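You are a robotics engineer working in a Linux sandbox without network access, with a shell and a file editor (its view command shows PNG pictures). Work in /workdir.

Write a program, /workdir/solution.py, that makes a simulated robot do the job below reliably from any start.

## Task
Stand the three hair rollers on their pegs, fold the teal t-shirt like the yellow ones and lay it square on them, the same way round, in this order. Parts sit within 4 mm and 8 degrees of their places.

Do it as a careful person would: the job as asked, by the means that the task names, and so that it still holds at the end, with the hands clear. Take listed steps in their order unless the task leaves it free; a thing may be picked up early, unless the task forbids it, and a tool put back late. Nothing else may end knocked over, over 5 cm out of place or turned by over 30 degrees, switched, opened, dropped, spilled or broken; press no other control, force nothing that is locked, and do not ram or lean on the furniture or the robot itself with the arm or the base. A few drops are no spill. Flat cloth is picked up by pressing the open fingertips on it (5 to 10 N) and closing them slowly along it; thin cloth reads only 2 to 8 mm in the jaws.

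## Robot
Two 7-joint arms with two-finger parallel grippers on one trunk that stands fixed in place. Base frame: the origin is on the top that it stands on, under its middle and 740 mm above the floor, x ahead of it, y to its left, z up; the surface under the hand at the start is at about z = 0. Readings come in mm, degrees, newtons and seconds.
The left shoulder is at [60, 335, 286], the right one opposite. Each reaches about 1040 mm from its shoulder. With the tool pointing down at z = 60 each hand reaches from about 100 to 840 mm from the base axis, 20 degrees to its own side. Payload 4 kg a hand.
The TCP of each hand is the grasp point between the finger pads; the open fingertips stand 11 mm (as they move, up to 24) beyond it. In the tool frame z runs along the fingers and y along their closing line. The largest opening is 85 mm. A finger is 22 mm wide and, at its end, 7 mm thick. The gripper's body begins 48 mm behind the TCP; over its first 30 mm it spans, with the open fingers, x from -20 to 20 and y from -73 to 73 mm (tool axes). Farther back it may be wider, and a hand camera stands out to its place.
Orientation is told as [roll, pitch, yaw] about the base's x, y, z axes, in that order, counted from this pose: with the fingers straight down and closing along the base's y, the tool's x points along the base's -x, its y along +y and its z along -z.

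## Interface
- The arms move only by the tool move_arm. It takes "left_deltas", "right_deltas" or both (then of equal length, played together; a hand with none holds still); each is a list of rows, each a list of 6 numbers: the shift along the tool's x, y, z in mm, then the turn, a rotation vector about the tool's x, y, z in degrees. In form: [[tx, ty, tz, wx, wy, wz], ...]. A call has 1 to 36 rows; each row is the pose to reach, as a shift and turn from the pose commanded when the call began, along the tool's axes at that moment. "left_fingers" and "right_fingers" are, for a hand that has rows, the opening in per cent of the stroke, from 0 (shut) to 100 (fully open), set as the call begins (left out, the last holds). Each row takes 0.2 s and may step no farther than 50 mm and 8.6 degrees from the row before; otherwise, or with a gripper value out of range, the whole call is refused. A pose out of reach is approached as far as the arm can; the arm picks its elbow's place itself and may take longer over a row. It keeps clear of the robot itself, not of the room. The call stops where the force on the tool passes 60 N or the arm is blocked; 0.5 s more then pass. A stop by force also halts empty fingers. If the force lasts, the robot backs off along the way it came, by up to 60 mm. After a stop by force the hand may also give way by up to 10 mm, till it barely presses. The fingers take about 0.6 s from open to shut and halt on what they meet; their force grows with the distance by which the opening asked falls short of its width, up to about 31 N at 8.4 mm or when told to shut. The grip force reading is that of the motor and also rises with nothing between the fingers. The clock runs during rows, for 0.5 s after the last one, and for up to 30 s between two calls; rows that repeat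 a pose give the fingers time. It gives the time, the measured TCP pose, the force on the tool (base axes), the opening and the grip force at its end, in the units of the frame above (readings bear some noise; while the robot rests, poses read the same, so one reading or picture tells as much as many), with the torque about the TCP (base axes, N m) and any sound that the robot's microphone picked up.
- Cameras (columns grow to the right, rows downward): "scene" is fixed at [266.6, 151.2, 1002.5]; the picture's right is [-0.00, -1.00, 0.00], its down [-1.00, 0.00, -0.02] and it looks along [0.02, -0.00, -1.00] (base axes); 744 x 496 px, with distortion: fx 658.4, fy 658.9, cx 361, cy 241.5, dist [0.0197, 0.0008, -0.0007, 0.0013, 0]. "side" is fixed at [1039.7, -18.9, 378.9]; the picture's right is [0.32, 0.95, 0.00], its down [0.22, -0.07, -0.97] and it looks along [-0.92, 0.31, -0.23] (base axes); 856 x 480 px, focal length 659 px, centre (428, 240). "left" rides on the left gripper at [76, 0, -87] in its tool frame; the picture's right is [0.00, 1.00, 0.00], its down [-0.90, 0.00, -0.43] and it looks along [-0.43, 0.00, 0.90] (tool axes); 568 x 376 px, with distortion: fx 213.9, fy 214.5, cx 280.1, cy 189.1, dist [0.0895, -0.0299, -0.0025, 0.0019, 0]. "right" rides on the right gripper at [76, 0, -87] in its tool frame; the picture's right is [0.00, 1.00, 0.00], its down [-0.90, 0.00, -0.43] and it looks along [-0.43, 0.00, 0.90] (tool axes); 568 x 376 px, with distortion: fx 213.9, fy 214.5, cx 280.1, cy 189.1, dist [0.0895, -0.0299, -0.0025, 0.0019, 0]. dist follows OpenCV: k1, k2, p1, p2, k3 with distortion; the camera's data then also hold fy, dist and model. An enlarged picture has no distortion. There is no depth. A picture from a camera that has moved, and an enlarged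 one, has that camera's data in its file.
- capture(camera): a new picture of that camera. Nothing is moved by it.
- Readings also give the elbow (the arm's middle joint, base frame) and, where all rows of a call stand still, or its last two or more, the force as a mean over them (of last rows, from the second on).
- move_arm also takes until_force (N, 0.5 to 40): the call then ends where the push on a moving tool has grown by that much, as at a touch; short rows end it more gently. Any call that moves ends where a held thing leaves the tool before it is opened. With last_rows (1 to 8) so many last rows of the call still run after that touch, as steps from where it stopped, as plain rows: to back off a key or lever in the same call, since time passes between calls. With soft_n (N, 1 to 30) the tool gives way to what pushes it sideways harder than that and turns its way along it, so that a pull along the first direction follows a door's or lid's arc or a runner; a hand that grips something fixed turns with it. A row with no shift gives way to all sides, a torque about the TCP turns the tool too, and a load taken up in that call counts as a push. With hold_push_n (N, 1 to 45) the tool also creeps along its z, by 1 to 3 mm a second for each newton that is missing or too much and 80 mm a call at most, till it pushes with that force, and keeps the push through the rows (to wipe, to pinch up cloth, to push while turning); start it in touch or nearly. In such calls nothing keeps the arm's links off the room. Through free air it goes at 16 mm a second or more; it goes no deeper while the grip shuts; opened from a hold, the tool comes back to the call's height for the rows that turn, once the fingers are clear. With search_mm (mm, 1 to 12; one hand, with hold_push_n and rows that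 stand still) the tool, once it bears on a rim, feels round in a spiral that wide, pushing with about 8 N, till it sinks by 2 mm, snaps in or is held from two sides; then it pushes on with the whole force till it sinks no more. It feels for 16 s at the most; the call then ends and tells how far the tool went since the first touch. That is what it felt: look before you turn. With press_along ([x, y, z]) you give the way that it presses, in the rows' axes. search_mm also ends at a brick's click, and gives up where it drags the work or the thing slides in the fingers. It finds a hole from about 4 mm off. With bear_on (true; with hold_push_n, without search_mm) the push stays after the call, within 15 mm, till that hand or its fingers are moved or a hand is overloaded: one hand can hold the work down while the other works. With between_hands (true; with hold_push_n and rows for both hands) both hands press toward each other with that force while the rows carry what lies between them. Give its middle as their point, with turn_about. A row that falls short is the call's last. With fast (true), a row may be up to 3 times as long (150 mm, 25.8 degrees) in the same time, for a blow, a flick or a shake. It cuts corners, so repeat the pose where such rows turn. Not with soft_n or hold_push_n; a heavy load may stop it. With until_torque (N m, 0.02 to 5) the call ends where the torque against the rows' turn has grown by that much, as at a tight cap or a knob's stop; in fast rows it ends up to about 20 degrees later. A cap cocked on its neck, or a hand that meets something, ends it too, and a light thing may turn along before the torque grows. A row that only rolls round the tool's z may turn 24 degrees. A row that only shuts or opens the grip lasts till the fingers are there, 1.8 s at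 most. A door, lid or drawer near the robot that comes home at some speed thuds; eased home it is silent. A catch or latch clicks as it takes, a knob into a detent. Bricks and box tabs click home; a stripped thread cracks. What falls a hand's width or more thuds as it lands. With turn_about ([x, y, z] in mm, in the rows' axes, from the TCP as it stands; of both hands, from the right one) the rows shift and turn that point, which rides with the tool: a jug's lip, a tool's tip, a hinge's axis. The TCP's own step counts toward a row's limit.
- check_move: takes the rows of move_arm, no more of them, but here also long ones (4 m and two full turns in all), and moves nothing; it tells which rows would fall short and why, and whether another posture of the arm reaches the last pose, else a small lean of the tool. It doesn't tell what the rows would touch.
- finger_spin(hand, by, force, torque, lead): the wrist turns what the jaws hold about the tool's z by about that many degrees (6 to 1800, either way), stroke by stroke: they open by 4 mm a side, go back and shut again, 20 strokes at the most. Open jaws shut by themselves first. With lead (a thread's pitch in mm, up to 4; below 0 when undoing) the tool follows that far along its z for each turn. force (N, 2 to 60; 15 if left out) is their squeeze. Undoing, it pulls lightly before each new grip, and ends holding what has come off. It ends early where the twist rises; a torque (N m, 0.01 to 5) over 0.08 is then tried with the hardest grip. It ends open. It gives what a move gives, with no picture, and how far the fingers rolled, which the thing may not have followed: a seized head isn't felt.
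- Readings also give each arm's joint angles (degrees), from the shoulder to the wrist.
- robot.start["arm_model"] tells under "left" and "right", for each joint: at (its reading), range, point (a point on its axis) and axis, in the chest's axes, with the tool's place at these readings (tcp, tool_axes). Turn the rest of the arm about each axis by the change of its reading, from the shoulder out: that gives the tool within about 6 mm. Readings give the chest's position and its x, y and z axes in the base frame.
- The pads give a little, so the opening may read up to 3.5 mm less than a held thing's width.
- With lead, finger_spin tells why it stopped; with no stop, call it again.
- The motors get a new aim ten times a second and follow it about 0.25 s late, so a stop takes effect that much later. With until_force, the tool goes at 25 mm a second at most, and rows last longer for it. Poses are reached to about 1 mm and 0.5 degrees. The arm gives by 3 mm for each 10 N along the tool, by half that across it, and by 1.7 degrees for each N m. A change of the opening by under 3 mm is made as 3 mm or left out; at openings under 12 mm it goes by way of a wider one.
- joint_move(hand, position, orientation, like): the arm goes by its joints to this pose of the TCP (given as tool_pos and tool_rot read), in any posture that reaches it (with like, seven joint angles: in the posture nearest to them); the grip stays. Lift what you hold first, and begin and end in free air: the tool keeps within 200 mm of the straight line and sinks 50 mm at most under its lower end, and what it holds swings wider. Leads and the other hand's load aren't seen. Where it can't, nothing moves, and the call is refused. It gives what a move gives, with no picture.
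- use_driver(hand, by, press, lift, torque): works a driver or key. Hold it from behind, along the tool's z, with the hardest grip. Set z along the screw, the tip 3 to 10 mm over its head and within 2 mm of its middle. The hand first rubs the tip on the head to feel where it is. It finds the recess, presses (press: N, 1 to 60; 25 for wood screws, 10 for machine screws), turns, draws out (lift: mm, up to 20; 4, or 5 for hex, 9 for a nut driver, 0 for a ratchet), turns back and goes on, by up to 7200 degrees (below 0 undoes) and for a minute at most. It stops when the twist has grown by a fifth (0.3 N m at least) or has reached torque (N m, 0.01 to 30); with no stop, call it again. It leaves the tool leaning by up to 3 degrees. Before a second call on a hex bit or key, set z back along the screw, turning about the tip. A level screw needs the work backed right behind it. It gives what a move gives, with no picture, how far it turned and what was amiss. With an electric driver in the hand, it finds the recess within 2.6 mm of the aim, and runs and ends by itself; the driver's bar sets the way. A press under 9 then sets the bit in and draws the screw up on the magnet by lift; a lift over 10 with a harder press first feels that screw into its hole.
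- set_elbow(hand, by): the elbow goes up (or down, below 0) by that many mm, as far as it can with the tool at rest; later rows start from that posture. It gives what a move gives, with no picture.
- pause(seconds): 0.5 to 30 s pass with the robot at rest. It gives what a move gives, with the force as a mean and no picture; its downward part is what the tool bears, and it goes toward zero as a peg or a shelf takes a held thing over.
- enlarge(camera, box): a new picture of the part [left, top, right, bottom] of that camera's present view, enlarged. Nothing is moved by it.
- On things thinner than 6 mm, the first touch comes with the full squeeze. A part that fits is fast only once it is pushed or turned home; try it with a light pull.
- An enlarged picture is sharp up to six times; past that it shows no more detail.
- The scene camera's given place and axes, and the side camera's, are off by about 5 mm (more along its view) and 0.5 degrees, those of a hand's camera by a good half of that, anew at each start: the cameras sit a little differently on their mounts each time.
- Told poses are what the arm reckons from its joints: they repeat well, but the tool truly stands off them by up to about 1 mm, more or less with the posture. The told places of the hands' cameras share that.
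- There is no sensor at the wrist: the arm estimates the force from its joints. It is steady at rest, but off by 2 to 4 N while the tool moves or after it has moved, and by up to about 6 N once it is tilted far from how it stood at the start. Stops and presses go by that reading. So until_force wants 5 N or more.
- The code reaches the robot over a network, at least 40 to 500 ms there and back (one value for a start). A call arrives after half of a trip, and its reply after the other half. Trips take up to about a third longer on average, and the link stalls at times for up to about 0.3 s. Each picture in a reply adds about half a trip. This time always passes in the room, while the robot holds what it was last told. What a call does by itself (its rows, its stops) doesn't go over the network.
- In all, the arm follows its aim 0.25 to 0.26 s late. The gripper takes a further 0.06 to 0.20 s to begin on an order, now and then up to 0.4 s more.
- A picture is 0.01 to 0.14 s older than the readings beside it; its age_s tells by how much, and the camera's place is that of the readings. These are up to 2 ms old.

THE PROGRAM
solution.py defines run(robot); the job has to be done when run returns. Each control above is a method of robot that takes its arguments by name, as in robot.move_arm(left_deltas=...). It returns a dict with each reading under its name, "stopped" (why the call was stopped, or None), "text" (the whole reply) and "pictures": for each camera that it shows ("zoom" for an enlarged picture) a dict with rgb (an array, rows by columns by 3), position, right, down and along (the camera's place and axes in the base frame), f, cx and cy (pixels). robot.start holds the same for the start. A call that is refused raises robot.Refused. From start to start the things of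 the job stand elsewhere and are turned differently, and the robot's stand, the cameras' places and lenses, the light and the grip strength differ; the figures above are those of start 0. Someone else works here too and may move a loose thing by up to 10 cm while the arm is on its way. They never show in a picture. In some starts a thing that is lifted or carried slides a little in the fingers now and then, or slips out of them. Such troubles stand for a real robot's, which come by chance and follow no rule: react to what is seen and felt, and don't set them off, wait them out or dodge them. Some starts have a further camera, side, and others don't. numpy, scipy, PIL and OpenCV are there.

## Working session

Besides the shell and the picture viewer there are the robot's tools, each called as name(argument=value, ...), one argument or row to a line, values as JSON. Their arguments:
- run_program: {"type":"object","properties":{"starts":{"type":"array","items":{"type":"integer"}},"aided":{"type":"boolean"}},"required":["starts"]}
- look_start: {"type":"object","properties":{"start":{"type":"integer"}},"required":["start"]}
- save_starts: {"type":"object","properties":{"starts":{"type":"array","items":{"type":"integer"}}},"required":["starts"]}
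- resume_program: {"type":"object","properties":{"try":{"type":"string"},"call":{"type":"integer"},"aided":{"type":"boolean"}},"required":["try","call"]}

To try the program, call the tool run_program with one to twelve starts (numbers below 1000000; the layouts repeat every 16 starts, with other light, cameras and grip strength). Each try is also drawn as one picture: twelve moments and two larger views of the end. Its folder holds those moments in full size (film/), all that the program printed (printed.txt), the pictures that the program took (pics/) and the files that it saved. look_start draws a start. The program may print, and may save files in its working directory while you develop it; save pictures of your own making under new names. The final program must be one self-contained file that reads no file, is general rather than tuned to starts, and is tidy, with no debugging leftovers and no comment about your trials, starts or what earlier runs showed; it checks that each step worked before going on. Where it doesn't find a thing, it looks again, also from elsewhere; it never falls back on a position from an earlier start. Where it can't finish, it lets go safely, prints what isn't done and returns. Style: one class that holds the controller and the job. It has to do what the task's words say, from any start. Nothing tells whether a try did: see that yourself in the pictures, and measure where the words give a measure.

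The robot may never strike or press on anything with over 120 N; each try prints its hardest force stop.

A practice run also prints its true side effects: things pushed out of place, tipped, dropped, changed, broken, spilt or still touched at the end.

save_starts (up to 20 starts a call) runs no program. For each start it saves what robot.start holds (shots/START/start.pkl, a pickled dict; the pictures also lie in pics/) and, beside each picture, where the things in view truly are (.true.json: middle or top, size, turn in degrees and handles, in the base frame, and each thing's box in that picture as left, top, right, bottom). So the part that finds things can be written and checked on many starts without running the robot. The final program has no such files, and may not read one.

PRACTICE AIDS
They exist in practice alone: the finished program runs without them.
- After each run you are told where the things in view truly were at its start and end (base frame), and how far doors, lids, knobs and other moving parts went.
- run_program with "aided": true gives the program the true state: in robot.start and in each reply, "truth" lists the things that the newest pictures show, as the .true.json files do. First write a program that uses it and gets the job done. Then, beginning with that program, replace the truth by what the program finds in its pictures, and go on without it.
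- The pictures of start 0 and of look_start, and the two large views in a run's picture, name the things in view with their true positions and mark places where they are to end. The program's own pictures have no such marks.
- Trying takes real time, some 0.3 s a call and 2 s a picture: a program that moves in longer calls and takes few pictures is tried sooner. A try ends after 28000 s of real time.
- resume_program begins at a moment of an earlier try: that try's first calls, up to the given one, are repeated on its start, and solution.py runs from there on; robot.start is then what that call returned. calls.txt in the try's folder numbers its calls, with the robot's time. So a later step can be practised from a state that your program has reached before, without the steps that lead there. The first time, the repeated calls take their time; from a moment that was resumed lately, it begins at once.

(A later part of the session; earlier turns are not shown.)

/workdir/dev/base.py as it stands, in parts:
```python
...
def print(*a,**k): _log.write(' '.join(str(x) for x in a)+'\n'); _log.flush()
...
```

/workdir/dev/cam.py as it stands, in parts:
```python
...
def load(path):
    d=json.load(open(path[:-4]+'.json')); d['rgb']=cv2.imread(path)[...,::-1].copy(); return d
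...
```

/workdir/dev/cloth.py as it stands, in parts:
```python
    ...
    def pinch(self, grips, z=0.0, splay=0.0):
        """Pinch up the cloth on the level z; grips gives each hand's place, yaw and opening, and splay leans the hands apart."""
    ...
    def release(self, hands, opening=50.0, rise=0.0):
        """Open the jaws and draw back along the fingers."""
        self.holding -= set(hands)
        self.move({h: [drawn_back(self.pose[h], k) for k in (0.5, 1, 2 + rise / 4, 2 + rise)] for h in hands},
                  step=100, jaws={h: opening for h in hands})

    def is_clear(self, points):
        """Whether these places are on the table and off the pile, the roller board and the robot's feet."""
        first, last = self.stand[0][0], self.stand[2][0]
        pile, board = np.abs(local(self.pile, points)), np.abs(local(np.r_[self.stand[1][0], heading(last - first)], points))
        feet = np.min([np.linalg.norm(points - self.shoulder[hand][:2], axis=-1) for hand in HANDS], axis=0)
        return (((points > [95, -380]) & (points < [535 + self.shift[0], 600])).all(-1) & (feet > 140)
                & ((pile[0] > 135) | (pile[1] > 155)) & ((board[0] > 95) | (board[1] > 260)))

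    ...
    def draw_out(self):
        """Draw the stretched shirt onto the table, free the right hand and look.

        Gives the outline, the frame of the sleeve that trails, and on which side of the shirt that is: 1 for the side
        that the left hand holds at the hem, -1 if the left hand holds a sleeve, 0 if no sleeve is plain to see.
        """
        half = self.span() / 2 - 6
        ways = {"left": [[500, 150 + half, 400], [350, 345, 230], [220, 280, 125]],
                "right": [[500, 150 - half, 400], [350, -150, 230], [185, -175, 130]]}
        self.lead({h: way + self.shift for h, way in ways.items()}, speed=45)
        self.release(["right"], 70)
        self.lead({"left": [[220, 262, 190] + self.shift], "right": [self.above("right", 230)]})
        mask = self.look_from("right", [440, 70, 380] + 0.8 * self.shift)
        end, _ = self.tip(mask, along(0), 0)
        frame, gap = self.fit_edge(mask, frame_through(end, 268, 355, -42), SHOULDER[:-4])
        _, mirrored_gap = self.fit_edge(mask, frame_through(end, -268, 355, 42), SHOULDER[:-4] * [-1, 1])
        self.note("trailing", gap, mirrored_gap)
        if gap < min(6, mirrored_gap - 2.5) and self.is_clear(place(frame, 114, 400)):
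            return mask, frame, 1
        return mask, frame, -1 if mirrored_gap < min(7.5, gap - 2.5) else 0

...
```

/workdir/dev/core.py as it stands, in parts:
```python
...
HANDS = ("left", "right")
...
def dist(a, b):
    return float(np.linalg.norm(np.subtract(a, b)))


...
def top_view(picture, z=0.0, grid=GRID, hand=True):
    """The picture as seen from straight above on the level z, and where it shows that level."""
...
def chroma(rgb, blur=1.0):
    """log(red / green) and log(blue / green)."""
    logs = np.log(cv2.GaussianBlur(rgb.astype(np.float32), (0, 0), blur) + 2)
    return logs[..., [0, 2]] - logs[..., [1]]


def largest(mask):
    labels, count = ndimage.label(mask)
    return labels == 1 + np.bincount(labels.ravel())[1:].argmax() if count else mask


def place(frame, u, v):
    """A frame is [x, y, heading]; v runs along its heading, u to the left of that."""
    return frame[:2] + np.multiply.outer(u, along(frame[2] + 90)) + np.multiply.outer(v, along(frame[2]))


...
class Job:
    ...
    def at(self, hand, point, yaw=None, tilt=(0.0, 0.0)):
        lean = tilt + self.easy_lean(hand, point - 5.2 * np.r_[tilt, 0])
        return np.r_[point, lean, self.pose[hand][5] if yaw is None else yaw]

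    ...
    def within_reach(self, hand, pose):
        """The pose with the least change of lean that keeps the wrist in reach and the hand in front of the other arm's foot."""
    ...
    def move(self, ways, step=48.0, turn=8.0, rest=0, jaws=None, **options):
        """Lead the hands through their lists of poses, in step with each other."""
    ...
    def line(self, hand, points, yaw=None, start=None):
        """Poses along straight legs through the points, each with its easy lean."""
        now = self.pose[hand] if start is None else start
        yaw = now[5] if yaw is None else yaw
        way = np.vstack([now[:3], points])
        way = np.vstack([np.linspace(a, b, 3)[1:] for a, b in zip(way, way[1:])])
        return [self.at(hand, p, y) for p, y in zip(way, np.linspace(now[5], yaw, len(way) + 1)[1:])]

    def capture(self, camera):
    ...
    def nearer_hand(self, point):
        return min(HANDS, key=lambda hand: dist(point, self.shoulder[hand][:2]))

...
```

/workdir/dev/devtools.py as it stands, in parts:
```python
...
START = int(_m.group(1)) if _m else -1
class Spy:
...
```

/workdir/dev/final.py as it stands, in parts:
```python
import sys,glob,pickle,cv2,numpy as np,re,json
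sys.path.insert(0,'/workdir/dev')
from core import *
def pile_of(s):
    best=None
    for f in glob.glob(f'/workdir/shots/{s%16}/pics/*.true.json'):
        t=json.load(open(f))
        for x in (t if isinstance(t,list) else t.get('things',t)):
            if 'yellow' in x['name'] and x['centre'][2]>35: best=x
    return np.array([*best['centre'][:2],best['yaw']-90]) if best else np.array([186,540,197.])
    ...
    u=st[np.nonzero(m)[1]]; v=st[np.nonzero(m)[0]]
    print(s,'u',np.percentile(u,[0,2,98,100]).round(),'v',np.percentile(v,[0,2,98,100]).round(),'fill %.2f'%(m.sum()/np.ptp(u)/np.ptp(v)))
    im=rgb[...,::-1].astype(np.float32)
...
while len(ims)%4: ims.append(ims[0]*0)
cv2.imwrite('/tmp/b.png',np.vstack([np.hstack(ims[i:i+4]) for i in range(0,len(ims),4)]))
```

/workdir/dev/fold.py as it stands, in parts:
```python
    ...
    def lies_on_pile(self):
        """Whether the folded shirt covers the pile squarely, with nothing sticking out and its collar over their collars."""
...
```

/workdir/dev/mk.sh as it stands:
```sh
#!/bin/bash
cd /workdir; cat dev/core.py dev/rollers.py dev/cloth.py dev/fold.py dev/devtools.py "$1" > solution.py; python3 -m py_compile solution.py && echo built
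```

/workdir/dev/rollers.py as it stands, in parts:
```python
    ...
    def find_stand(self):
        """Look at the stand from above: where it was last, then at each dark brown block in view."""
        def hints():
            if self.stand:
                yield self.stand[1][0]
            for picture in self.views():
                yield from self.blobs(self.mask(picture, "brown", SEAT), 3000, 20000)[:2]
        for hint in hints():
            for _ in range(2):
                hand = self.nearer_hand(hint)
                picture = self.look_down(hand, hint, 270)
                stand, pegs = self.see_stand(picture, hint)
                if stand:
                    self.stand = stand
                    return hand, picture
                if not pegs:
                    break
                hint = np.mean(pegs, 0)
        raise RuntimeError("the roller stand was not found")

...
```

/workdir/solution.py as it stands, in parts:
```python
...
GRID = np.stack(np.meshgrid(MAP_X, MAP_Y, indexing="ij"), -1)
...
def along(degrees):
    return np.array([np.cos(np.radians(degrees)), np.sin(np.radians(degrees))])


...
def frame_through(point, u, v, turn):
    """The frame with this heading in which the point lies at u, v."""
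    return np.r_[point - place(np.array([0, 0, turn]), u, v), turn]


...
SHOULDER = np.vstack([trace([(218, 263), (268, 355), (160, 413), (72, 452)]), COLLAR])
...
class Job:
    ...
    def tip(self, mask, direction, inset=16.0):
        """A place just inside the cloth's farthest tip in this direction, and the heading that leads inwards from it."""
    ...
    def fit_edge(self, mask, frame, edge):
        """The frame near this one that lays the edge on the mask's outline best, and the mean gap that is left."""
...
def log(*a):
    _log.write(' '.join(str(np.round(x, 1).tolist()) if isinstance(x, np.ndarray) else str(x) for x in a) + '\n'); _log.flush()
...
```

View /tmp/a.png

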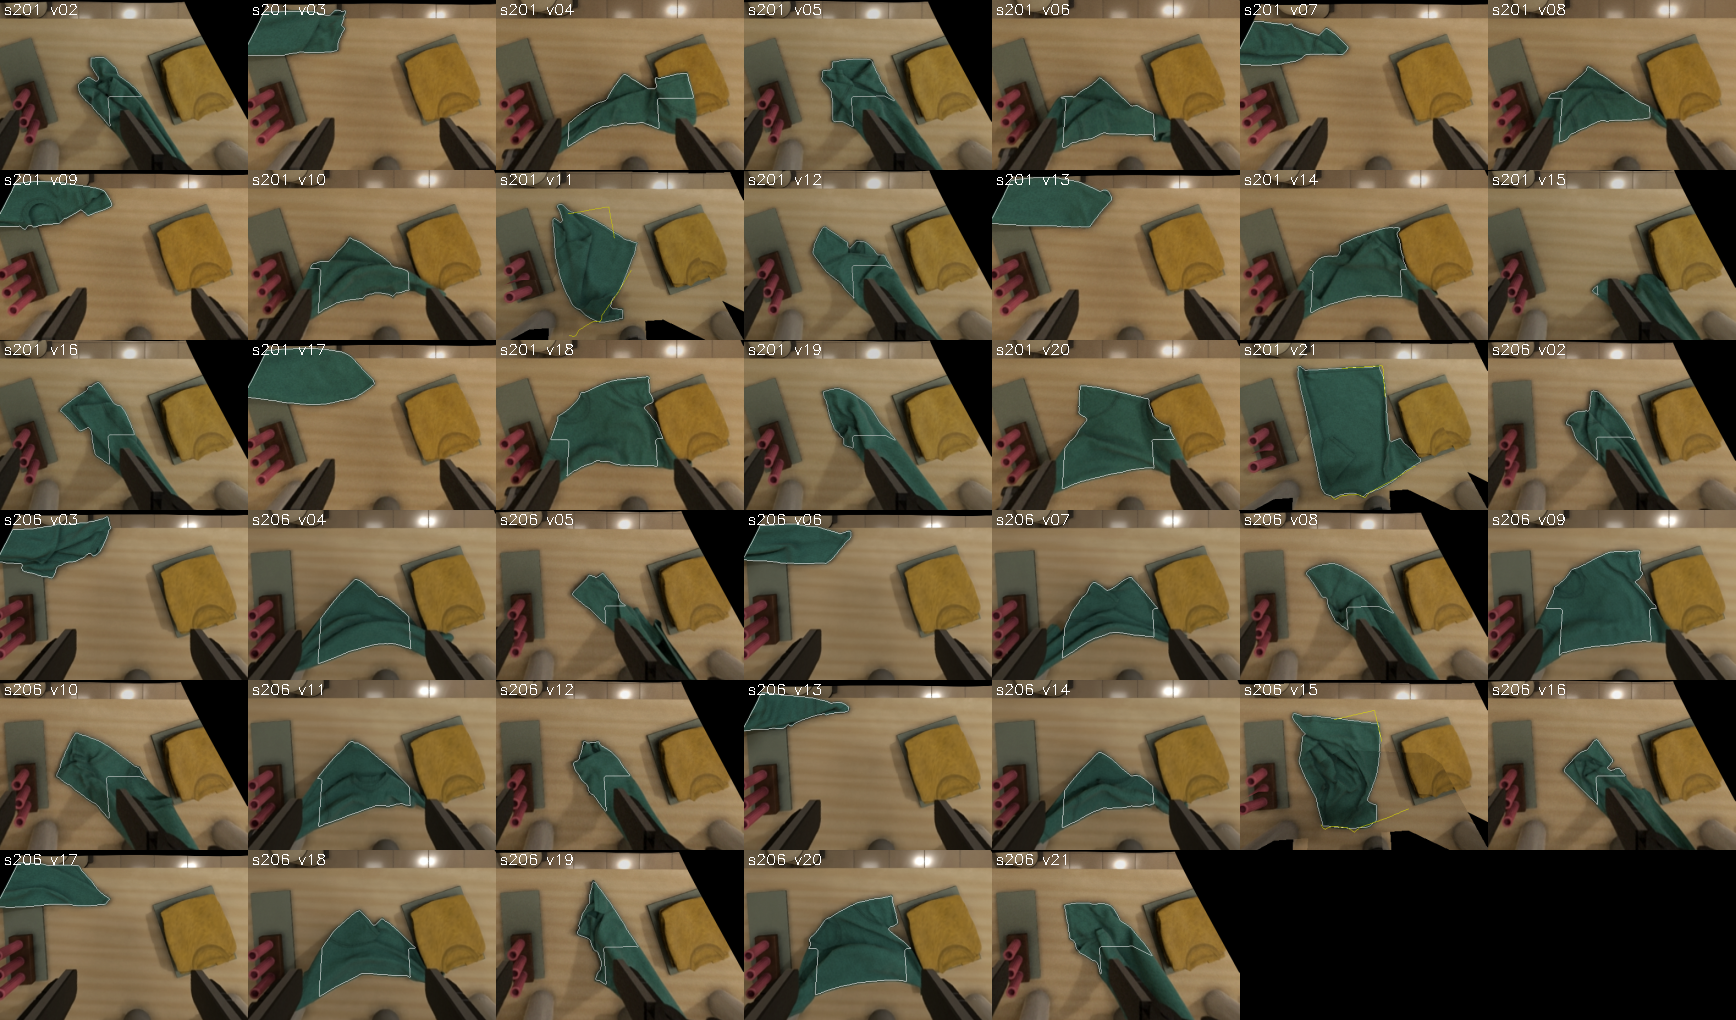

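```bash
cd /workdir; cat > dev/trail2.py <<'E'
import glob,re,pickle,sys,os,numpy as np
sys.path.insert(0,'/workdir'); os.chdir('/tmp')
import solution as S, cv2
class R: start=pickle.load(open('/workdir/shots/0/start.pkl','rb'))
j=S.Job(R); j.is_clear=lambda p: np.ones(np.shape(p)[:-1],bool)
rows=[]
for f in sorted(glob.glob('/workdir/runs/02[5-8]_start*/log.txt')+glob.glob('/workdir/runs/031_start*/log.txt')):
    L=[l.strip() for l in open(f) if not l.startswith('#')]; s=int(re.findall(r'start(\d+)',f)[0])
    for i,l in enumerate(L):
        if l.startswith('trailing'):
            g,m=map(float,l.split()[1:3]); v=int(L[i-1].split()[1])
            mask=pickle.load(open(f[:-7]+'v%02d.pkl'%v,'rb'))['mask']; sh=np.array([110,90]) if s%16==8 else np.zeros(2)
            end,_=j.tip(mask,S.along(0),0); fr,gap=j.fit_edge(mask,S.frame_through(end,268,355,-42),S.SHOULDER[:-4])
            nxt=[x for x in L[i+1:i+4]]
            tried=nxt[0].startswith('span') and nxt[0].split()[-1]=='402'
            sp=float(nxt[0].split()[1]) if tried else 0; en=[x for x in nxt if x.startswith('ends')][:1]
            good=bool(tried and en and float(en[0].split()[-3])<6.5)
            held=[x for x in L[:i] if x.startswith('HELD')][-1:]
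            pts=S.GRID[mask]-sh
            if m-g>1.5 and g<7.5: rows.append((round(end[0]-sh[0]),round(end[1]-sh[1]),int((pts[:,0]>330).sum()*4/100),g,m,round(fr[2]),f.split('/')[-2],v,round(sp),'GOOD' if good else 'bad' if tried else '?',held and held[0][5:]))
for r in sorted(rows): print(*r)
E
python3 dev/trail2.py
```

```text
351 -186 21 7.14 9.52 -39 031_start201 4 0 ? []
355 106 10 5.93 10.06 -60 031_start206 14 372 bad []
361 53 40 7.02 12.06 -54 028_start94 4 0 ? l=hem1(33) r=neck(49)
365 105 19 4.94 9.75 -63 031_start206 4 380 bad []
365 110 16 6.19 10.63 -63 025_start41 11 0 ? l=hem1(26) r=slv?1(109)
366 128 25 6.41 12.23 -51 028_start90 10 407 bad l=slv?1(28) r=hem1(57)
367 193 85 5.55 9.3 -30 028_start82 10 335 GOOD l=hem1(34) r=slv?1(28)
369 155 26 3.97 12.12 -57 028_start82 7 354 bad l=slv?2(28) r=slv?1(19)
371 127 24 4.47 9.65 -60 031_start201 10 349 bad []
375 18 27 6.34 8.43 -63 031_start202 19 0 ? []
375 133 25 4.96 9.11 -63 031_start201 8 0 ? []
387 99 58 5.66 10.6 -51 028_start81 6 422 bad l=hem1(33) r=slv?1(102)
389 118 70 6.87 12.09 -45 025_start39 7 0 ? l=hem1(32) r=slv?1(81)
390 69 58 4.87 12.01 -57 028_start93 4 422 GOOD l=hem1(32) r=neck(130)
391 103 75 6.69 10.92 -60 028_start90 13 395 bad l=hem1(24) r=slv?1(21)
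395 121 64 4.41 10.22 -66 031_start206 11 369 bad []
396 100 86 6.92 11.77 -42 025_start41 9 0 ? l=hem2(31) r=slv?2(122)
397 133 106 6.62 11.88 -42 031_start184 7 0 ? []
405 108 65 6.69 10.39 -66 025_start38 7 0 ? l=hem2(22) r=neck(135)
407 75 76 7.33 12.09 -54 026_start55 8 0 ? l=hem1(21) r=neck(114)
407 148 126 5.76 11.21 -39 026_start62 8 0 ? l=hem2(30) r=slv?2(44)
413 92 110 4.99 12.1 -54 027_start69 27 422 GOOD l=hem1(26) r=slv?1(54)
413 110 230 6.51 8.97 -45 031_start209 5 0 ? []
413 113 129 6.36 11.85 -45 025_start38 5 0 ? l=hem1(28) r=slv?1(30)
416 144 139 4.75 11.53 -48 028_start94 15 422 GOOD l=hem2(28) r=slv?2(55)
421 118 128 6.12 11.76 -45 026_start55 6 0 ? l=hem1(19) r=slv?1(63)
421 159 156 6.68 11.33 -45 031_start216 8 0 ? []
427 141 254 6.31 9.33 -51 027_start66 4 422 GOOD l=hem1(28) r=slv?1(22)
427 167 183 4.42 12.16 -51 028_start90 7 383 bad l=hem1(31) r=neck(70)
428 135 165 5.4 11.14 -48 027_start73 5 422 GOOD l=hem1(32) r=slv?1(61)
433 121 163 3.69 11.96 -54 027_start71 6 422 GOOD l=hem1(21) r=slv?1(39)
433 149 200 5.76 11.03 -45 028_start168 9 422 GOOD l=hem1(32) r=slv?1(20)
433 150 202 4.8 11.42 -39 026_start62 10 422 GOOD l=hem2(29) r=slv?2(36)
433 152 165 5.76 11.75 -45 026_start52 9 0 ? l=hem1(32) r=slv?1(20)
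436 161 196 4.26 11.15 -42 025_start45 8 422 GOOD l=hem1(31) r=slv?1(24)
442 165 238 3.76 11.07 -42 027_start79 8 422 GOOD l=hem1(30) r=slv?1(29)
443 176 222 3.27 11.6 -45 031_start211 6 424 GOOD []
447 141 251 4.67 11.02 -42 027_start120 10 422 GOOD l=hem2(21) r=slv?2(31)
449 157 280 4.5 10.05 -36 026_start48 4 404 GOOD l=hem1(36) r=slv?1(22)
449 162 235 3.44 11.48 -45 027_start69 6 422 GOOD l=hem1(30) r=slv?1(28)
449 163 237 4.09 11.11 -39 026_start51 6 422 GOOD l=hem1(32) r=slv?1(24)
449 177 289 2.27 10.56 -36 025_start34 5 397 GOOD l=hem1(40) r=slv?1(22)
451 152 257 4.07 11.2 -42 027_start136 11 422 GOOD l=hem2(47) r=slv?2(29)
451 155 246 3.1 11.16 -45 028_start81 13 422 GOOD l=hem1(25) r=slv?1(18)
451 157 263 4.06 10.85 -39 031_start201 20 422 GOOD []
451 166 258 4.46 10.98 -39 028_start152 15 422 GOOD l=hem2(21) r=slv?2(24)
453 139 271 4.23 10.45 -39 025_start36 6 422 GOOD l=hem1(28) r=slv?1(30)
454 165 280 3.56 10.89 -42 028_start83 8 422 GOOD l=hem1(27) r=slv?1(27)
455 146 232 3.78 11.69 -45 026_start61 7 422 GOOD l=hem1(29) r=slv?1(14)
455 152 286 3.6 10.77 -42 027_start75 5 422 GOOD l=hem1(24) r=slv?1(48)
455 160 264 3.49 11.43 -42 031_start200 9 422 GOOD []
459 144 285 4.66 10.86 -42 027_start64 4 422 GOOD l=hem1(29) r=slv?1(45)
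459 160 275 4.34 10.93 -42 028_start87 4 422 GOOD l=hem1(37) r=slv?1(26)
461 133 346 3.61 9.95 -39 031_start209 10 364 GOOD []
461 143 271 4.62 10.99 -42 025_start38 11 422 GOOD l=hem2(26) r=slv?2(30)
461 150 260 3.89 11.52 -45 031_start213 8 422 GOOD []
461 159 309 3.24 10.99 -42 028_start84 4 416 GOOD l=hem1(32) r=slv?1(28)
463 165 264 3.85 10.88 -45 031_start206 22 422 GOOD []
469 159 337 3.07 11.06 -42 027_start70 4 422 GOOD l=hem1(29) r=slv?1(17)
469 188 319 3.17 11.22 -42 026_start58 4 422 GOOD l=hem1(26) r=slv?1(31)
471 171 354 3.68 10.8 -39 028_start80 5 422 GOOD l=hem1(34) r=slv?1(23)
471 172 296 4.69 11.77 -45 031_start216 10 422 GOOD []
471 177 338 2.84 10.81 -39 031_start202 4 422 GOOD []
471 186 374 2.9 10.85 -36 031_start214 4 422 GOOD []
473 173 331 4.27 10.85 -39 025_start32 5 422 GOOD l=hem1(33) r=slv?1(26)
473 179 364 2.45 11.13 -39 027_start77 5 422 GOOD l=hem1(30) r=slv?1(20)
475 171 260 4.58 11.48 -42 026_start72 10 422 GOOD l=hem1(21) r=slv?1(25)
475 183 291 3.7 11.21 -48 028_start92 7 422 GOOD l=hem1(30) r=slv?1(24)
477 156 290 2.53 11.92 -48 031_start205 4 422 GOOD []
477 175 310 4.24 11.07 -42 026_start57 8 422 GOOD l=hem1(25) r=slv?1(29)
479 173 340 2.6 11.03 -42 025_start37 5 422 GOOD l=hem1(33) r=slv?1(30)
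479 177 347 2.46 11.18 -39 025_start33 5 422 GOOD l=hem1(36) r=slv?1(19)
479 199 349 2.74 10.91 -39 026_start52 11 422 GOOD l=hem1(35) r=slv?1(29)
481 181 340 3.1 11.75 -42 025_start47 5 422 GOOD l=hem1(31) r=slv?1(31)
489 178 380 2.89 11.23 -42 026_start53 4 422 GOOD l=hem1(29) r=slv?1(29)
493 183 427 2.21 10.92 -39 027_start69 20 422 GOOD l=hem1(29) r=slv?1(26)
494 172 390 2.93 11.73 -45 031_start184 11 422 GOOD []
495 172 382 2.08 10.96 -42 025_start35 11 422 GOOD l=hem2(34) r=slv?2(28)
496 175 386 1.95 11.81 -42 026_start49 4 422 GOOD l=hem1(27) r=slv?1(27)
501 173 411 3.39 11.41 -42 027_start78 4 422 GOOD l=hem1(22) r=slv?1(20)
505 178 433 1.79 11.12 -42 027_start69 13 422 GOOD l=hem1(41) r=slv?1(22)
```

```bash
cd /workdir; cp solution.py dev/sol031.py; cat > solution.py <<'E'
import time, os
def run(robot):
    print(os.getcwd(), time.strftime('%X'), list(robot.start.keys()))
    for _ in range(3): robot.pause(seconds=4)
    print(time.strftime('%X'))
E
for s in 205 213 214 211 200 216 202; do echo -n "$s: "; grep -B3 -m1 "move n=. t=.*w5[01]\..* w5[01]\." <(grep -A12 "^strip" runs/031_start$s/log.txt) | grep -o "^#[0-9]* [a-z]*\|^pile.*" | tr '\n' ' '; grep -m1 "^strip" runs/031_start$s/log.txt;  awk '/^strip/{exit} {for(i=1;i<=NF;i++) if($i ~ /^real=/){sub("real=","",$i); s+=$i}} END{print "   real min",s/60}' runs/031_start$s/log.txt; done; nproc
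```

```text
205: #141 capture pile [333.2, -268.2, 27.0] 200.55 220.63 #142 move strip [116.7, 63.1, 9.0] 179.88 458.39 7.5 2.0 4.39
   real min 22.5167
213: #181 capture pile [324.7, -185.5, -9.0] 198.73 221.63 #182 move strip [106.3, 67.0, 8.0] 180.76 467.91 4.72 0.0 3.46
   real min 41.1
214: #139 capture pile [328.7, -182.3, -25.0] 198.47 221.66 #140 move strip [107.9, 69.5, 7.0] 179.03 466.27 5.19 2.5 3.06
   real min 23.1667
211: #161 capture pile [346.3, -253.8, -13.0] 200.19 222.53 #162 move strip [110.3, 68.5, 7.0] 180.08 460.09 4.52 5.5 3.52
   real min 33.0333
200: #201 capture pile [191.7, 535.9, 196.0] 198.51 223.17 #202 move strip [415.0, -64.0, 90.0] 177.08 472.92 9.0 4.5 4.99
   real min 41.7333
216: #202 capture pile [193.8, 537.7, 197.0] 197.78 222.66 #203 move strip [416.0, -76.0, 90.0] 187.5 466.67 10.0 11.5 3.72
   real min 38.7
202: #173 capture pile [380.3, -222.8, -11.0] 200.18 223.25 #174 move strip [112.5, 67.1, 7.0] 182.65 462.97 6.8 9.0 3.88
   real min 31.6667
2
```

resume_program(
  try="031_start205",
  call=8,
)

```text
start 205: the program ran to its end; ended at 30 s after 3 calls; force stops 0; side effects: none; picture: runs/032_start205/film.png
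truly, at the start (base frame, mm): roller stand middle [292.0, 404.0, 39.0], turned 101.0 degrees; hair roller middle [420.0, 393.0, 39.0], turned 101.0 degrees; hair roller middle [439.0, 469.0, 39.0], turned 101.0 degrees; hair roller middle [493.0, 421.0, 39.0], turned 101.0 degrees; teal t-shirt middle [326.0, 107.0, 36.0], its own corners (two of the hem, then the upper outer ends) [[253.0, 111.0, 3.0], [338.0, 128.0, 20.0], [342.0, 6.0, 1.0], [272.0, 184.0, 1.0]], the middle of its top edge [419.0, 59.0, 3.0], 17% lying open; roller board middle [363.0, 418.0, 4.0], turned 101.0 degrees; folded yellow t-shirt middle [329.0, -271.0, 39.0], turned 118.0 degrees; folded yellow t-shirt middle [322.0, -279.0, 18.0], turned 116.0 degrees; linen board middle [325.0, -276.0, 4.0], turned 117.0 degrees
truly, at the end (base frame, mm): roller stand middle [292.0, 404.0, 39.0], turned 101.0 degrees; hair roller middle [420.0, 393.0, 39.0], turned 101.0 degrees; hair roller middle [439.0, 469.0, 39.0], turned 101.0 degrees; hair roller middle [493.0, 421.0, 39.0], turned 101.0 degrees; teal t-shirt middle [326.0, 107.0, 36.0], its own corners (two of the hem, then the upper outer ends) [[253.0, 111.0, 3.0], [338.0, 128.0, 20.0], [342.0, 6.0, 1.0], [272.0, 184.0, 1.0]], the middle of its top edge [419.0, 59.0, 3.0], 17% lying open; roller board middle [363.0, 418.0, 4.0], turned 101.0 degrees; folded yellow t-shirt middle [329.0, -271.0, 39.0], turned 118.0 degrees; folded yellow t-shirt middle [322.0, -279.0, 18.0], turned 116.0 degrees; linen board middle [325.0, -276.0, 4.0], turned 117.0 degrees
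/workdir/runs/032_start205 06:07:10 ['stopped', 'text', 'time', 'left_tool_pos', 'left_tool_rot', 'left_contact_force', 'left_torque', 'left_grip_width', 'left_grasp_force', 'left_joint angles', 'left_elbow', 'left hand out of reach, approached as far as the arm can', 'right_tool_pos', 'right_tool_rot', 'right_contact_force', 'right_torque', 'right_grip_width', 'right_grasp_force', 'right_joint angles', 'right_elbow', 'chest position', 'chest axes', 'pictures', 'arm_model']
06:07:18
```

resume_program(
  try="031_start213",
  call=8,
)

```text
start 213: the program ran to its end; ended at 24 s after 3 calls; force stops 0; side effects: none; picture: runs/033_start213/film.png
truly, at the start (base frame, mm): roller stand middle [241.0, 437.0, 39.0], turned 80.0 degrees; hair roller middle [357.0, 382.0, 39.0], turned 80.0 degrees; hair roller middle [402.0, 446.0, 39.0], turned 80.0 degrees; hair roller middle [434.0, 382.0, 39.0], turned 80.0 degrees; teal t-shirt middle [309.0, 119.0, 35.0], its own corners (two of the hem, then the upper outer ends) [[284.0, 179.0, 1.0], [331.0, 128.0, 1.0], [297.0, 13.0, 2.0], [269.0, 94.0, 1.0]], the middle of its top edge [288.0, 104.0, 78.0], 17% lying open; roller board middle [312.0, 425.0, 4.0], turned 80.0 degrees; folded yellow t-shirt middle [323.0, -187.0, 39.0], turned 82.0 degrees; folded yellow t-shirt middle [314.0, -183.0, 18.0], turned 80.0 degrees; linen board middle [318.0, -189.0, 4.0], turned 81.0 degrees
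truly, at the end (base frame, mm): roller stand middle [241.0, 437.0, 39.0], turned 80.0 degrees; hair roller middle [357.0, 382.0, 39.0], turned 80.0 degrees; hair roller middle [402.0, 446.0, 39.0], turned 80.0 degrees; hair roller middle [434.0, 382.0, 39.0], turned 80.0 degrees; teal t-shirt middle [309.0, 119.0, 35.0], its own corners (two of the hem, then the upper outer ends) [[284.0, 179.0, 1.0], [331.0, 128.0, 1.0], [297.0, 13.0, 2.0], [269.0, 94.0, 1.0]], the middle of its top edge [288.0, 104.0, 78.0], 17% lying open; roller board middle [312.0, 425.0, 4.0], turned 80.0 degrees; folded yellow t-shirt middle [323.0, -187.0, 39.0], turned 82.0 degrees; folded yellow t-shirt middle [314.0, -183.0, 18.0], turned 80.0 degrees; linen board middle [318.0, -189.0, 4.0], turned 81.0 degrees
/workdir/runs/033_start213 06:08:04 ['stopped', 'text', 'time', 'left_tool_pos', 'left_tool_rot', 'left_contact_force', 'left_torque', 'left_grip_width', 'left_grasp_force', 'left_joint angles', 'left_elbow', 'right_tool_pos', 'right_tool_rot', 'right_contact_force', 'right_torque', 'right_grip_width', 'right_grasp_force', 'right_joint angles', 'right_elbow', 'chest position', 'chest axes', 'taken', 'pictures', 'arm_model']
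06:08:12
```

```bash
cd /workdir; python3 - <<'E'
p='/workdir/dev/rollers.py'; s=open(p).read()
s=s.replace('''            for _ in range(2):
                hand = self.nearer_hand(hint)''','''            for _ in range(3):
                hand = self.nearer_hand(hint)''')
s=s.replace('''                hint = np.mean(pegs, 0)
''','''                hint = min(pegs, key=lambda p: dist(p, self.shoulder[hand][:2]))  # the camera sees least far on that side
''')
open(p,'w').write(s)
p='/workdir/dev/cloth.py'; s=open(p).read()
s=s.replace('''        if gap < min(6, mirrored_gap - 2.5) and self.is_clear(place(frame, 114, 400)):''','''        if gap < min(7, mirrored_gap - 2.5) and end[0] - self.shift[0] > 405 and self.is_clear(place(frame, 114, 400)):''')
open(p,'w').write(s)
E
cat > dev/x12.py <<'E'

import json
STATES = {214: ([328.7, -182.3, -25.0], [107.9, 69.5, 7.0]), 205: ([333.2, -268.2, 27.0], [116.7, 63.1, 9.0]),
          200: ([191.7, 535.9, 196.0], [415.0, -64.0, 90.0]), 213: ([324.7, -185.5, -9.0], [106.3, 67.0, 8.0]),
          202: ([380.3, -222.8, -11.0], [112.5, 67.1, 7.0])}
class Var(Dev):
    def move_to_pile(self, strip, U=70, splay=12, lean_c=None, taut=5, speed=45, rest=3, lay=28, opening=50, middle=242, rows=None, lift=32, extra=2, **_):
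        pile = frame_through(place(self.pile, 0, 105), 0, 105, self.pile[2] + extra)
        left = np.sign(along(pile[2])[0])
        sides = {"left": left, "right": -left}
        lean_c = lean_c or splay
        def carry(frame, rows, speed, spread=U + taut, **options):
            ways = {}
            for hand, side in sides.items():
                way = np.array([self.at(hand, [*place(frame, side * spread, v), z], frame[2] - 270, -lean * along(frame[2])) for v, z, lean in rows])
                inwards = -side * along(frame[2] + 90)
                way[:, 3:5] += np.outer(np.maximum(lean_c - way[:, 3:5] @ inwards, 0), inwards)
                ways[hand] = [self.within_reach(hand, pose) for pose in way]
            return self.move(ways, step=speed, **options) and all(map(self.holds, self.holding))
        if not self.pinch({h: (place(strip, U * side, middle), strip[2] - 270, opening) for h, side in sides.items()}, 1, splay * left):
            return False
        halfway = (np.r_[place(strip, 0, middle), strip[2]] + np.r_[place(pile, 0, -135), pile[2]]) / 2
        carry(strip, [(middle, 150, 0), (middle, 320, 0)], lift)
        self.capture("side")
        carry(halfway, [(0, 340, 0)], speed) and carry(pile, [(-135, 320, 0)], speed, rest=rest)
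        self.capture("side")
        carry(pile, rows or [(-120, 285, 0), (-70, 235, 5), (30, 150, 15), (105, 87, 25)], lay, rest=1)
        self.release(HANDS, 44, 90)
        carry(pile, [(0, 250, 0)], 48, spread=115)
        return True
def run(robot):
    todo = json.load(open('/workdir/dev/todo.json')); V = todo.pop(0); json.dump(todo, open('/workdir/dev/todo.json', 'w'))
    log('VARIANT', V); print(V)
    j = Var(Spy(robot))
    j.pile, strip = map(np.array, STATES[START])
    j.move_to_pile(strip, **V)
    print(j.lies_on_pile())
    pickle.dump(j.end_zoom, open('end.pkl', 'wb'))
    print([l for l in open('log.txt') if l.startswith('final') or 'reach' in l or 'stopped' in l])
E
cat > dev/var.py <<'E'
import sys,glob,pickle,cv2,numpy as np,re,json
sys.path.insert(0,'/workdir/dev')
from core import *
def pile_of(s):
    best=None
    for f in glob.glob(f'/workdir/shots/{s%16}/pics/*.true.json'):
        for x in json.load(open(f))['things']:
            if 'yellow' in x['name'] and x['centre'][2]>35: best=x
    return np.array([*best['centre'][:2],best['yaw']%180-90]) if best else np.array([186,540,197.])
ims=[]
for pat in sys.argv[1:]:
  for d in sorted(glob.glob(f'/workdir/runs/{pat}*/end.pkl')):
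    s=int(re.findall(r'start(\d+)',d)[0]); p=pickle.load(open(d,'rb')); fr=pile_of(s)
    V=open(d[:-7]+'log.txt').readline().strip()[8:].replace("'",'').replace(': ','')[:60] if 'VARIANT' in open(d[:-7]+'log.txt').readline() else ''
    st=np.arange(170,-170,-1.0)
    rgb,seen=top_view(p,66,place(fr,*np.meshgrid(st,st)),hand=False)
    c=chroma(rgb); m=ndimage.binary_fill_holes(largest((c[...,0]<-0.2)&seen))
    u=st[np.nonzero(m)[1]]; v=st[np.nonzero(m)[0]]
    print(d.split('/')[-2],V,'u',np.percentile(u,[0,2,98,100]).round(),'v',np.percentile(v,[0,2,98,100]).round(),'fill %.2f'%(m.sum()/np.ptp(u)/np.ptp(v)),'w',[int(np.ptp(u[abs(v-a)<3])) if (abs(v-a)<3).any() else 0 for a in (95,50,0,-50,-80)])
    im=rgb[...,::-1].astype(np.float32)
    im=np.ascontiguousarray(np.clip(im*135/np.percentile(im[...,1][m],80),0,255).astype(np.uint8))
    cv2.rectangle(im,(170-107,170-122),(170+107,170+122),(0,0,255),1); cv2.line(im,(170,300),(170,320),(0,0,255),1)
    cv2.putText(im,d.split('/')[-2].replace('start','')+' '+V,(3,14),0,0.42,(255,0,0),1); ims.append(im)
n=min(4,len(ims))
while len(ims)%n: ims.append(ims[0]*0)
cv2.imwrite('/tmp/b.png',np.vstack([np.hstack(ims[i:i+n]) for i in range(0,len(ims),n)]))
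E
echo '[{"U":55,"splay":19},{"U":44,"splay":25},{"U":70,"splay":12,"lean_c":30,"taut":10}]' > dev/todo.json; dev/mk.sh dev/x12.py; grep "^#13[789] " runs/031_start214/log.txt | cut -c1-100; sed -n 137,140p runs/031_start214/calls.txt
```

```text
built
#137 enlarge left
#138 move n=9 t=247.9 dt=4.3 real=5 L 450,489,400 F-1,0,0 w85.3 E153,389 J-30,15,-10,72,3,93,20 R 30
#139 capture right
137 244.2 s enlarge
138 247.9 s move_arm
139 248.1 s capture
140 251.6 s move_arm
```

resume_program(
  try="031_start214",
  call=138,
)

```text
start 214: the program ran to its end; ended at 274 s after 14 calls; force stops 0; side effects: none; picture: runs/034_start214/film.png
truly, at the start (base frame, mm): roller stand middle [252.0, 426.0, 39.0], turned 104.0 degrees; hair roller middle [381.0, 422.0, 39.0], turned 104.0 degrees; hair roller middle [396.0, 499.0, 39.0], turned 104.0 degrees; hair roller middle [452.0, 453.0, 39.0], turned 104.0 degrees; teal t-shirt middle [335.0, 81.0, 35.0], its own corners (two of the hem, then the upper outer ends) [[360.0, 21.0, 1.0], [313.0, 72.0, 1.0], [347.0, 187.0, 2.0], [375.0, 105.0, 1.0]], the middle of its top edge [356.0, 96.0, 78.0], 17% lying open; roller board middle [322.0, 444.0, 4.0], turned 104.0 degrees; folded yellow t-shirt middle [323.0, -186.0, 39.0], turned 67.0 degrees; folded yellow t-shirt middle [313.0, -190.0, 18.0], turned 64.0 degrees; linen board middle [317.0, -187.0, 4.0], turned 66.0 degrees
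truly, at the end (base frame, mm): roller stand middle [252.0, 426.0, 39.0], turned 104.0 degrees; hair roller middle [200.0, 413.0, 59.0], turned 139.0 degrees; hair roller middle [252.0, 426.0, 59.0], turned 104.0 degrees; hair roller middle [304.0, 439.0, 59.0], turned 110.0 degrees; teal t-shirt middle [327.0, -179.0, 63.0], its own corners (two of the hem, then the upper outer ends) [[198.0, -205.0, 51.0], [255.0, -86.0, 57.0], [256.0, -163.0, 57.0], [293.0, -126.0, 68.0]], the middle of its top edge [222.0, -123.0, 50.0], 28% lying open; folded yellow t-shirt middle [323.0, -186.0, 39.0], turned 67.0 degrees; folded yellow t-shirt middle [313.0, -190.0, 18.0], turned 64.0 degrees; linen board middle [317.0, -187.0, 4.0], turned 66.0 degrees; roller board middle [322.0, 444.0, 4.0], turned 104.0 degrees
{'U': 55, 'splay': 19}
True
['final [[-103.7, -119.8], [119.7, 116.8]] [[-95.6, -116.2], [112.8, 115.1]] 13.75 8.11 4.88 0.0\n']
```

resume_program(
  try="031_start214",
  call=138,
)

```text
start 214: the program ran to its end; ended at 275 s after 14 calls; force stops 0; side effects: none; picture: runs/035_start214/film.png
truly, at the start (base frame, mm): roller stand middle [252.0, 426.0, 39.0], turned 104.0 degrees; hair roller middle [381.0, 422.0, 39.0], turned 104.0 degrees; hair roller middle [396.0, 499.0, 39.0], turned 104.0 degrees; hair roller middle [452.0, 453.0, 39.0], turned 104.0 degrees; teal t-shirt middle [335.0, 81.0, 35.0], its own corners (two of the hem, then the upper outer ends) [[360.0, 21.0, 1.0], [313.0, 72.0, 1.0], [347.0, 187.0, 2.0], [375.0, 105.0, 1.0]], the middle of its top edge [356.0, 96.0, 78.0], 17% lying open; roller board middle [322.0, 444.0, 4.0], turned 104.0 degrees; folded yellow t-shirt middle [323.0, -186.0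, 39.0], turned 67.0 degrees; folded yellow t-shirt middle [313.0, -190.0, 18.0], turned 64.0 degrees; linen board middle [317.0, -187.0, 4.0], turned 66.0 degrees
truly, at the end (base frame, mm): roller stand middle [252.0, 426.0, 39.0], turned 104.0 degrees; hair roller middle [200.0, 413.0, 59.0], turned 139.0 degrees; hair roller middle [252.0, 426.0, 59.0], turned 104.0 degrees; hair roller middle [304.0, 439.0, 59.0], turned 110.0 degrees; teal t-shirt middle [329.0, -182.0, 66.0], its own corners (two of the hem, then the upper outer ends) [[215.0, -199.0, 52.0], [268.0, -122.0, 60.0], [267.0, -176.0, 69.0], [309.0, -117.0, 79.0]], the middle of its top edge [227.0, -129.0, 51.0], 26% lying open; folded yellow t-shirt middle [323.0, -186.0, 39.0], turned 67.0 degrees; folded yellow t-shirt middle [313.0, -190.0, 18.0], turned 64.0 degrees; linen board middle [317.0, -187.0, 4.0], turned 66.0 degrees; roller board middle [322.0, 444.0, 4.0], turned 104.0 degrees
{'U': 44, 'splay': 25}
True
['final [[-98.7, -119.0], [109.5, 116.3]] [[-92.5, -113.0], [102.9, 114.0]] 13.46 6.64 5.75 0.0\n']
```

resume_program(
  try="031_start214",
  call=138,
)

```text
start 214: the program ran to its end; ended at 274 s after 14 calls; force stops 0; side effects: none; picture: runs/036_start214/film.png
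truly, at the start (base frame, mm): roller stand middle [252.0, 426.0, 39.0], turned 104.0 degrees; hair roller middle [381.0, 422.0, 39.0], turned 104.0 degrees; hair roller middle [396.0, 499.0, 39.0], turned 104.0 degrees; hair roller middle [452.0, 453.0, 39.0], turned 104.0 degrees; teal t-shirt middle [335.0, 81.0, 35.0], its own corners (two of the hem, then the upper outer ends) [[360.0, 21.0, 1.0], [313.0, 72.0, 1.0], [347.0, 187.0, 2.0], [375.0, 105.0, 1.0]], the middle of its top edge [356.0, 96.0, 78.0], 17% lying open; roller board middle [322.0, 444.0, 4.0], turned 104.0 degrees; folded yellow t-shirt middle [323.0, -186.0, 39.0], turned 67.0 degrees; folded yellow t-shirt middle [313.0, -190.0, 18.0], turned 64.0 degrees; linen board middle [317.0, -187.0, 4.0], turned 66.0 degrees
truly, at the end (base frame, mm): roller stand middle [252.0, 426.0, 39.0], turned 104.0 degrees; hair roller middle [200.0, 413.0, 59.0], turned 139.0 degrees; hair roller middle [252.0, 426.0, 59.0], turned 104.0 degrees; hair roller middle [304.0, 439.0, 59.0], turned 110.0 degrees; teal t-shirt middle [329.0, -180.0, 65.0], its own corners (two of the hem, then the upper outer ends) [[218.0, -179.0, 51.0], [259.0, -104.0, 58.0], [265.0, -180.0, 60.0], [296.0, -121.0, 72.0]], the middle of its top edge [223.0, -127.0, 51.0], 27% lying open; folded yellow t-shirt middle [324.0, -187.0, 39.0], turned 67.0 degrees; folded yellow t-shirt middle [314.0, -191.0, 18.0], turned 64.0 degrees; linen board middle [317.0, -187.0, 4.0], turned 66.0 degrees; roller board middle [322.0, 444.0, 4.0], turned 104.0 degrees
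{'U': 70, 'splay': 12, 'lean_c': 30, 'taut': 10}
True
['final [[-103.6, -121.7], [111.4, 117.5]] [[-96.4, -114.8], [106.3, 116.1]] 9.6 7.18 5.08 0.0\n']
```

```bash
cd /workdir; python3 dev/var.py 031_start214 034 035 036
```

```text
031_start214  u [-108.  -95.  116.  131.] v [-122. -110.  114.  121.] fill 0.86 w [196, 202, 218, 235, 235]
034_start214 {U55, splay19} u [-99. -87. 117. 129.] v [-124. -109.  115.  124.] fill 0.85 w [183, 194, 208, 226, 225]
035_start214 {U44, splay25} u [-94. -85. 107. 119.] v [-119. -106.  114.  123.] fill 0.88 w [185, 188, 197, 212, 208]
036_start214 {U70, splay12, lean_c30, taut10} u [-99. -88. 110. 121.] v [-120. -108.  116.  123.] fill 0.89 w [192, 195, 205, 219, 216]
```

View /tmp/b.png

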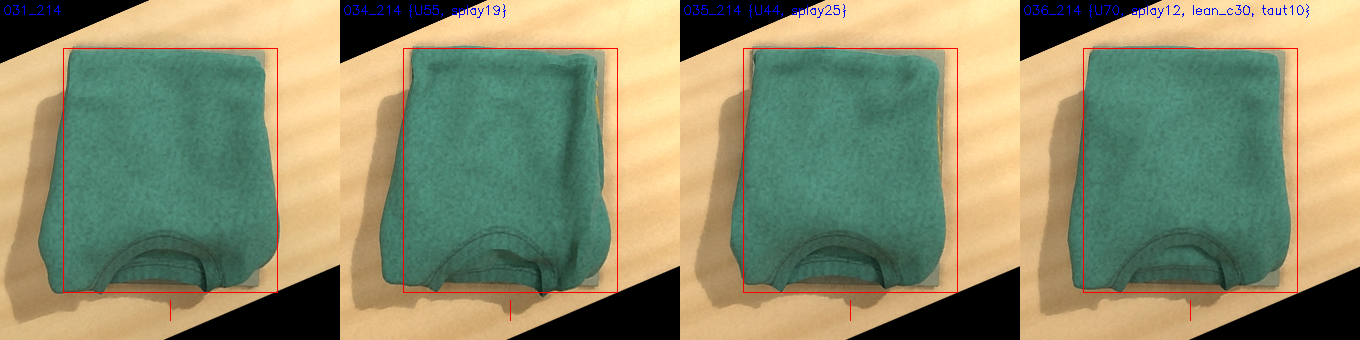

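```bash
cd /workdir; echo '[{"U":70,"splay":12,"lean_c":42,"taut":14},{"U":58,"splay":18,"lean_c":38,"taut":12},{"U":46,"splay":24,"lean_c":38,"taut":10},{"U":62,"splay":28,"lean_c":28,"taut":6}]' > dev/todo.json
```

```text
(no output)
```

resume_program(
  try="031_start214",
  call=138,
)

```text
start 214: the program ran to its end; ended at 274 s after 14 calls; force stops 0; side effects: none; picture: runs/037_start214/film.png
truly, at the start (base frame, mm): roller stand middle [252.0, 426.0, 39.0], turned 104.0 degrees; hair roller middle [381.0, 422.0, 39.0], turned 104.0 degrees; hair roller middle [396.0, 499.0, 39.0], turned 104.0 degrees; hair roller middle [452.0, 453.0, 39.0], turned 104.0 degrees; teal t-shirt middle [335.0, 81.0, 35.0], its own corners (two of the hem, then the upper outer ends) [[360.0, 21.0, 1.0], [313.0, 72.0, 1.0], [347.0, 187.0, 2.0], [375.0, 105.0, 1.0]], the middle of its top edge [356.0, 96.0, 78.0], 17% lying open; roller board middle [322.0, 444.0, 4.0], turned 104.0 degrees; folded yellow t-shirt middle [323.0, -186.0, 39.0], turned 67.0 degrees; folded yellow t-shirt middle [313.0, -190.0, 18.0], turned 64.0 degrees; linen board middle [317.0, -187.0, 4.0], turned 66.0 degrees
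truly, at the end (base frame, mm): roller stand middle [252.0, 426.0, 39.0], turned 104.0 degrees; hair roller middle [200.0, 413.0, 59.0], turned 139.0 degrees; hair roller middle [252.0, 426.0, 59.0], turned 104.0 degrees; hair roller middle [304.0, 439.0, 59.0], turned 110.0 degrees; teal t-shirt middle [330.0, -183.0, 66.0], its own corners (two of the hem, then the upper outer ends) [[232.0, -177.0, 51.0], [271.0, -112.0, 56.0], [266.0, -170.0, 61.0], [301.0, -115.0, 81.0]], the middle of its top edge [222.0, -132.0, 51.0], 26% lying open; folded yellow t-shirt middle [323.0, -186.0, 39.0], turned 67.0 degrees; folded yellow t-shirt middle [313.0, -190.0, 18.0], turned 64.0 degrees; linen board middle [317.0, -187.0, 4.0], turned 66.0 degrees; roller board middle [322.0, 444.0, 4.0], turned 104.0 degrees
{'U': 70, 'splay': 12, 'lean_c': 42, 'taut': 14}
True
['final [[-102.6, -123.4], [99.6, 119.3]] [[-96.3, -114.9], [98.5, 117.4]] 9.76 8.49 4.76 0.0\n']
```

resume_program(
  try="031_start214",
  call=138,
)

```text
start 214: the program ran to its end; ended at 274 s after 14 calls; force stops 0; side effects: none; picture: runs/038_start214/film.png
truly, at the start (base frame, mm): roller stand middle [252.0, 426.0, 39.0], turned 104.0 degrees; hair roller middle [381.0, 422.0, 39.0], turned 104.0 degrees; hair roller middle [396.0, 499.0, 39.0], turned 104.0 degrees; hair roller middle [452.0, 453.0, 39.0], turned 104.0 degrees; teal t-shirt middle [335.0, 81.0, 35.0], its own corners (two of the hem, then the upper outer ends) [[360.0, 21.0, 1.0], [313.0, 72.0, 1.0], [347.0, 187.0, 2.0], [375.0, 105.0, 1.0]], the middle of its top edge [356.0, 96.0, 78.0], 17% lying open; roller board middle [322.0, 444.0, 4.0], turned 104.0 degrees; folded yellow t-shirt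 middle [323.0, -186.0, 39.0], turned 67.0 degrees; folded yellow t-shirt middle [313.0, -190.0, 18.0], turned 64.0 degrees; linen board middle [317.0, -187.0, 4.0], turned 66.0 degrees
truly, at the end (base frame, mm): roller stand middle [252.0, 426.0, 39.0], turned 104.0 degrees; hair roller middle [200.0, 413.0, 59.0], turned 139.0 degrees; hair roller middle [252.0, 426.0, 59.0], turned 104.0 degrees; hair roller middle [304.0, 439.0, 59.0], turned 110.0 degrees; teal t-shirt middle [329.0, -180.0, 67.0], its own corners (two of the hem, then the upper outer ends) [[216.0, -167.0, 51.0], [252.0, -111.0, 62.0], [263.0, -178.0, 60.0], [323.0, -105.0, 79.0]], the middle of its top edge [221.0, -128.0, 51.0], 26% lying open; folded yellow t-shirt middle [323.0, -186.0, 39.0], turned 67.0 degrees; folded yellow t-shirt middle [313.0, -190.0, 18.0], turned 64.0 degrees; linen board middle [317.0, -187.0, 4.0], turned 66.0 degrees; roller board middle [322.0, 444.0, 4.0], turned 104.0 degrees
{'U': 58, 'splay': 18, 'lean_c': 38, 'taut': 12}
True
['final [[-90.7, -120.7], [107.1, 119.5]] [[-88.3, -115.4], [99.7, 117.2]] 17.73 7.4 4.9 0.0\n']
```

resume_program(
  try="031_start214",
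  call=138,
)

```text
start 214: the program ran to its end; ended at 274 s after 14 calls; force stops 0; side effects: none; picture: runs/039_start214/film.png
truly, at the start (base frame, mm): roller stand middle [252.0, 426.0, 39.0], turned 104.0 degrees; hair roller middle [381.0, 422.0, 39.0], turned 104.0 degrees; hair roller middle [396.0, 499.0, 39.0], turned 104.0 degrees; hair roller middle [452.0, 453.0, 39.0], turned 104.0 degrees; teal t-shirt middle [335.0, 81.0, 35.0], its own corners (two of the hem, then the upper outer ends) [[360.0, 21.0, 1.0], [313.0, 72.0, 1.0], [347.0, 187.0, 2.0], [375.0, 105.0, 1.0]], the middle of its top edge [356.0, 96.0, 78.0], 17% lying open; roller board middle [322.0, 444.0, 4.0], turned 104.0 degrees; folded yellow t-shirt middle [323.0, -186.0, 39.0], turned 67.0 degrees; folded yellow t-shirt middle [313.0, -190.0, 18.0], turned 64.0 degrees; linen board middle [317.0, -187.0, 4.0], turned 66.0 degrees
truly, at the end (base frame, mm): roller stand middle [252.0, 426.0, 39.0], turned 104.0 degrees; hair roller middle [200.0, 413.0, 59.0], turned 139.0 degrees; hair roller middle [252.0, 426.0, 59.0], turned 104.0 degrees; hair roller middle [304.0, 439.0, 59.0], turned 110.0 degrees; teal t-shirt middle [330.0, -181.0, 68.0], its own corners (two of the hem, then the upper outer ends) [[227.0, -147.0, 51.0], [269.0, -138.0, 68.0], [273.0, -159.0, 64.0], [324.0, -109.0, 76.0]], the middle of its top edge [227.0, -137.0, 51.0], 24% lying open; folded yellow t-shirt middle [323.0, -186.0, 39.0], turned 67.0 degrees; folded yellow t-shirt middle [313.0, -190.0, 18.0], turned 64.0 degrees; linen board middle [317.0, -187.0, 4.0], turned 66.0 degrees; roller board middle [322.0, 444.0, 4.0], turned 104.0 degrees
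{'U': 46, 'splay': 24, 'lean_c': 38, 'taut': 10}
False
['final [[-86.3, -123.5], [94.5, 119.0]] [[-84.8, -117.0], [92.6, 115.3]] 31.28 6.53 3.96 524.0\n']
```

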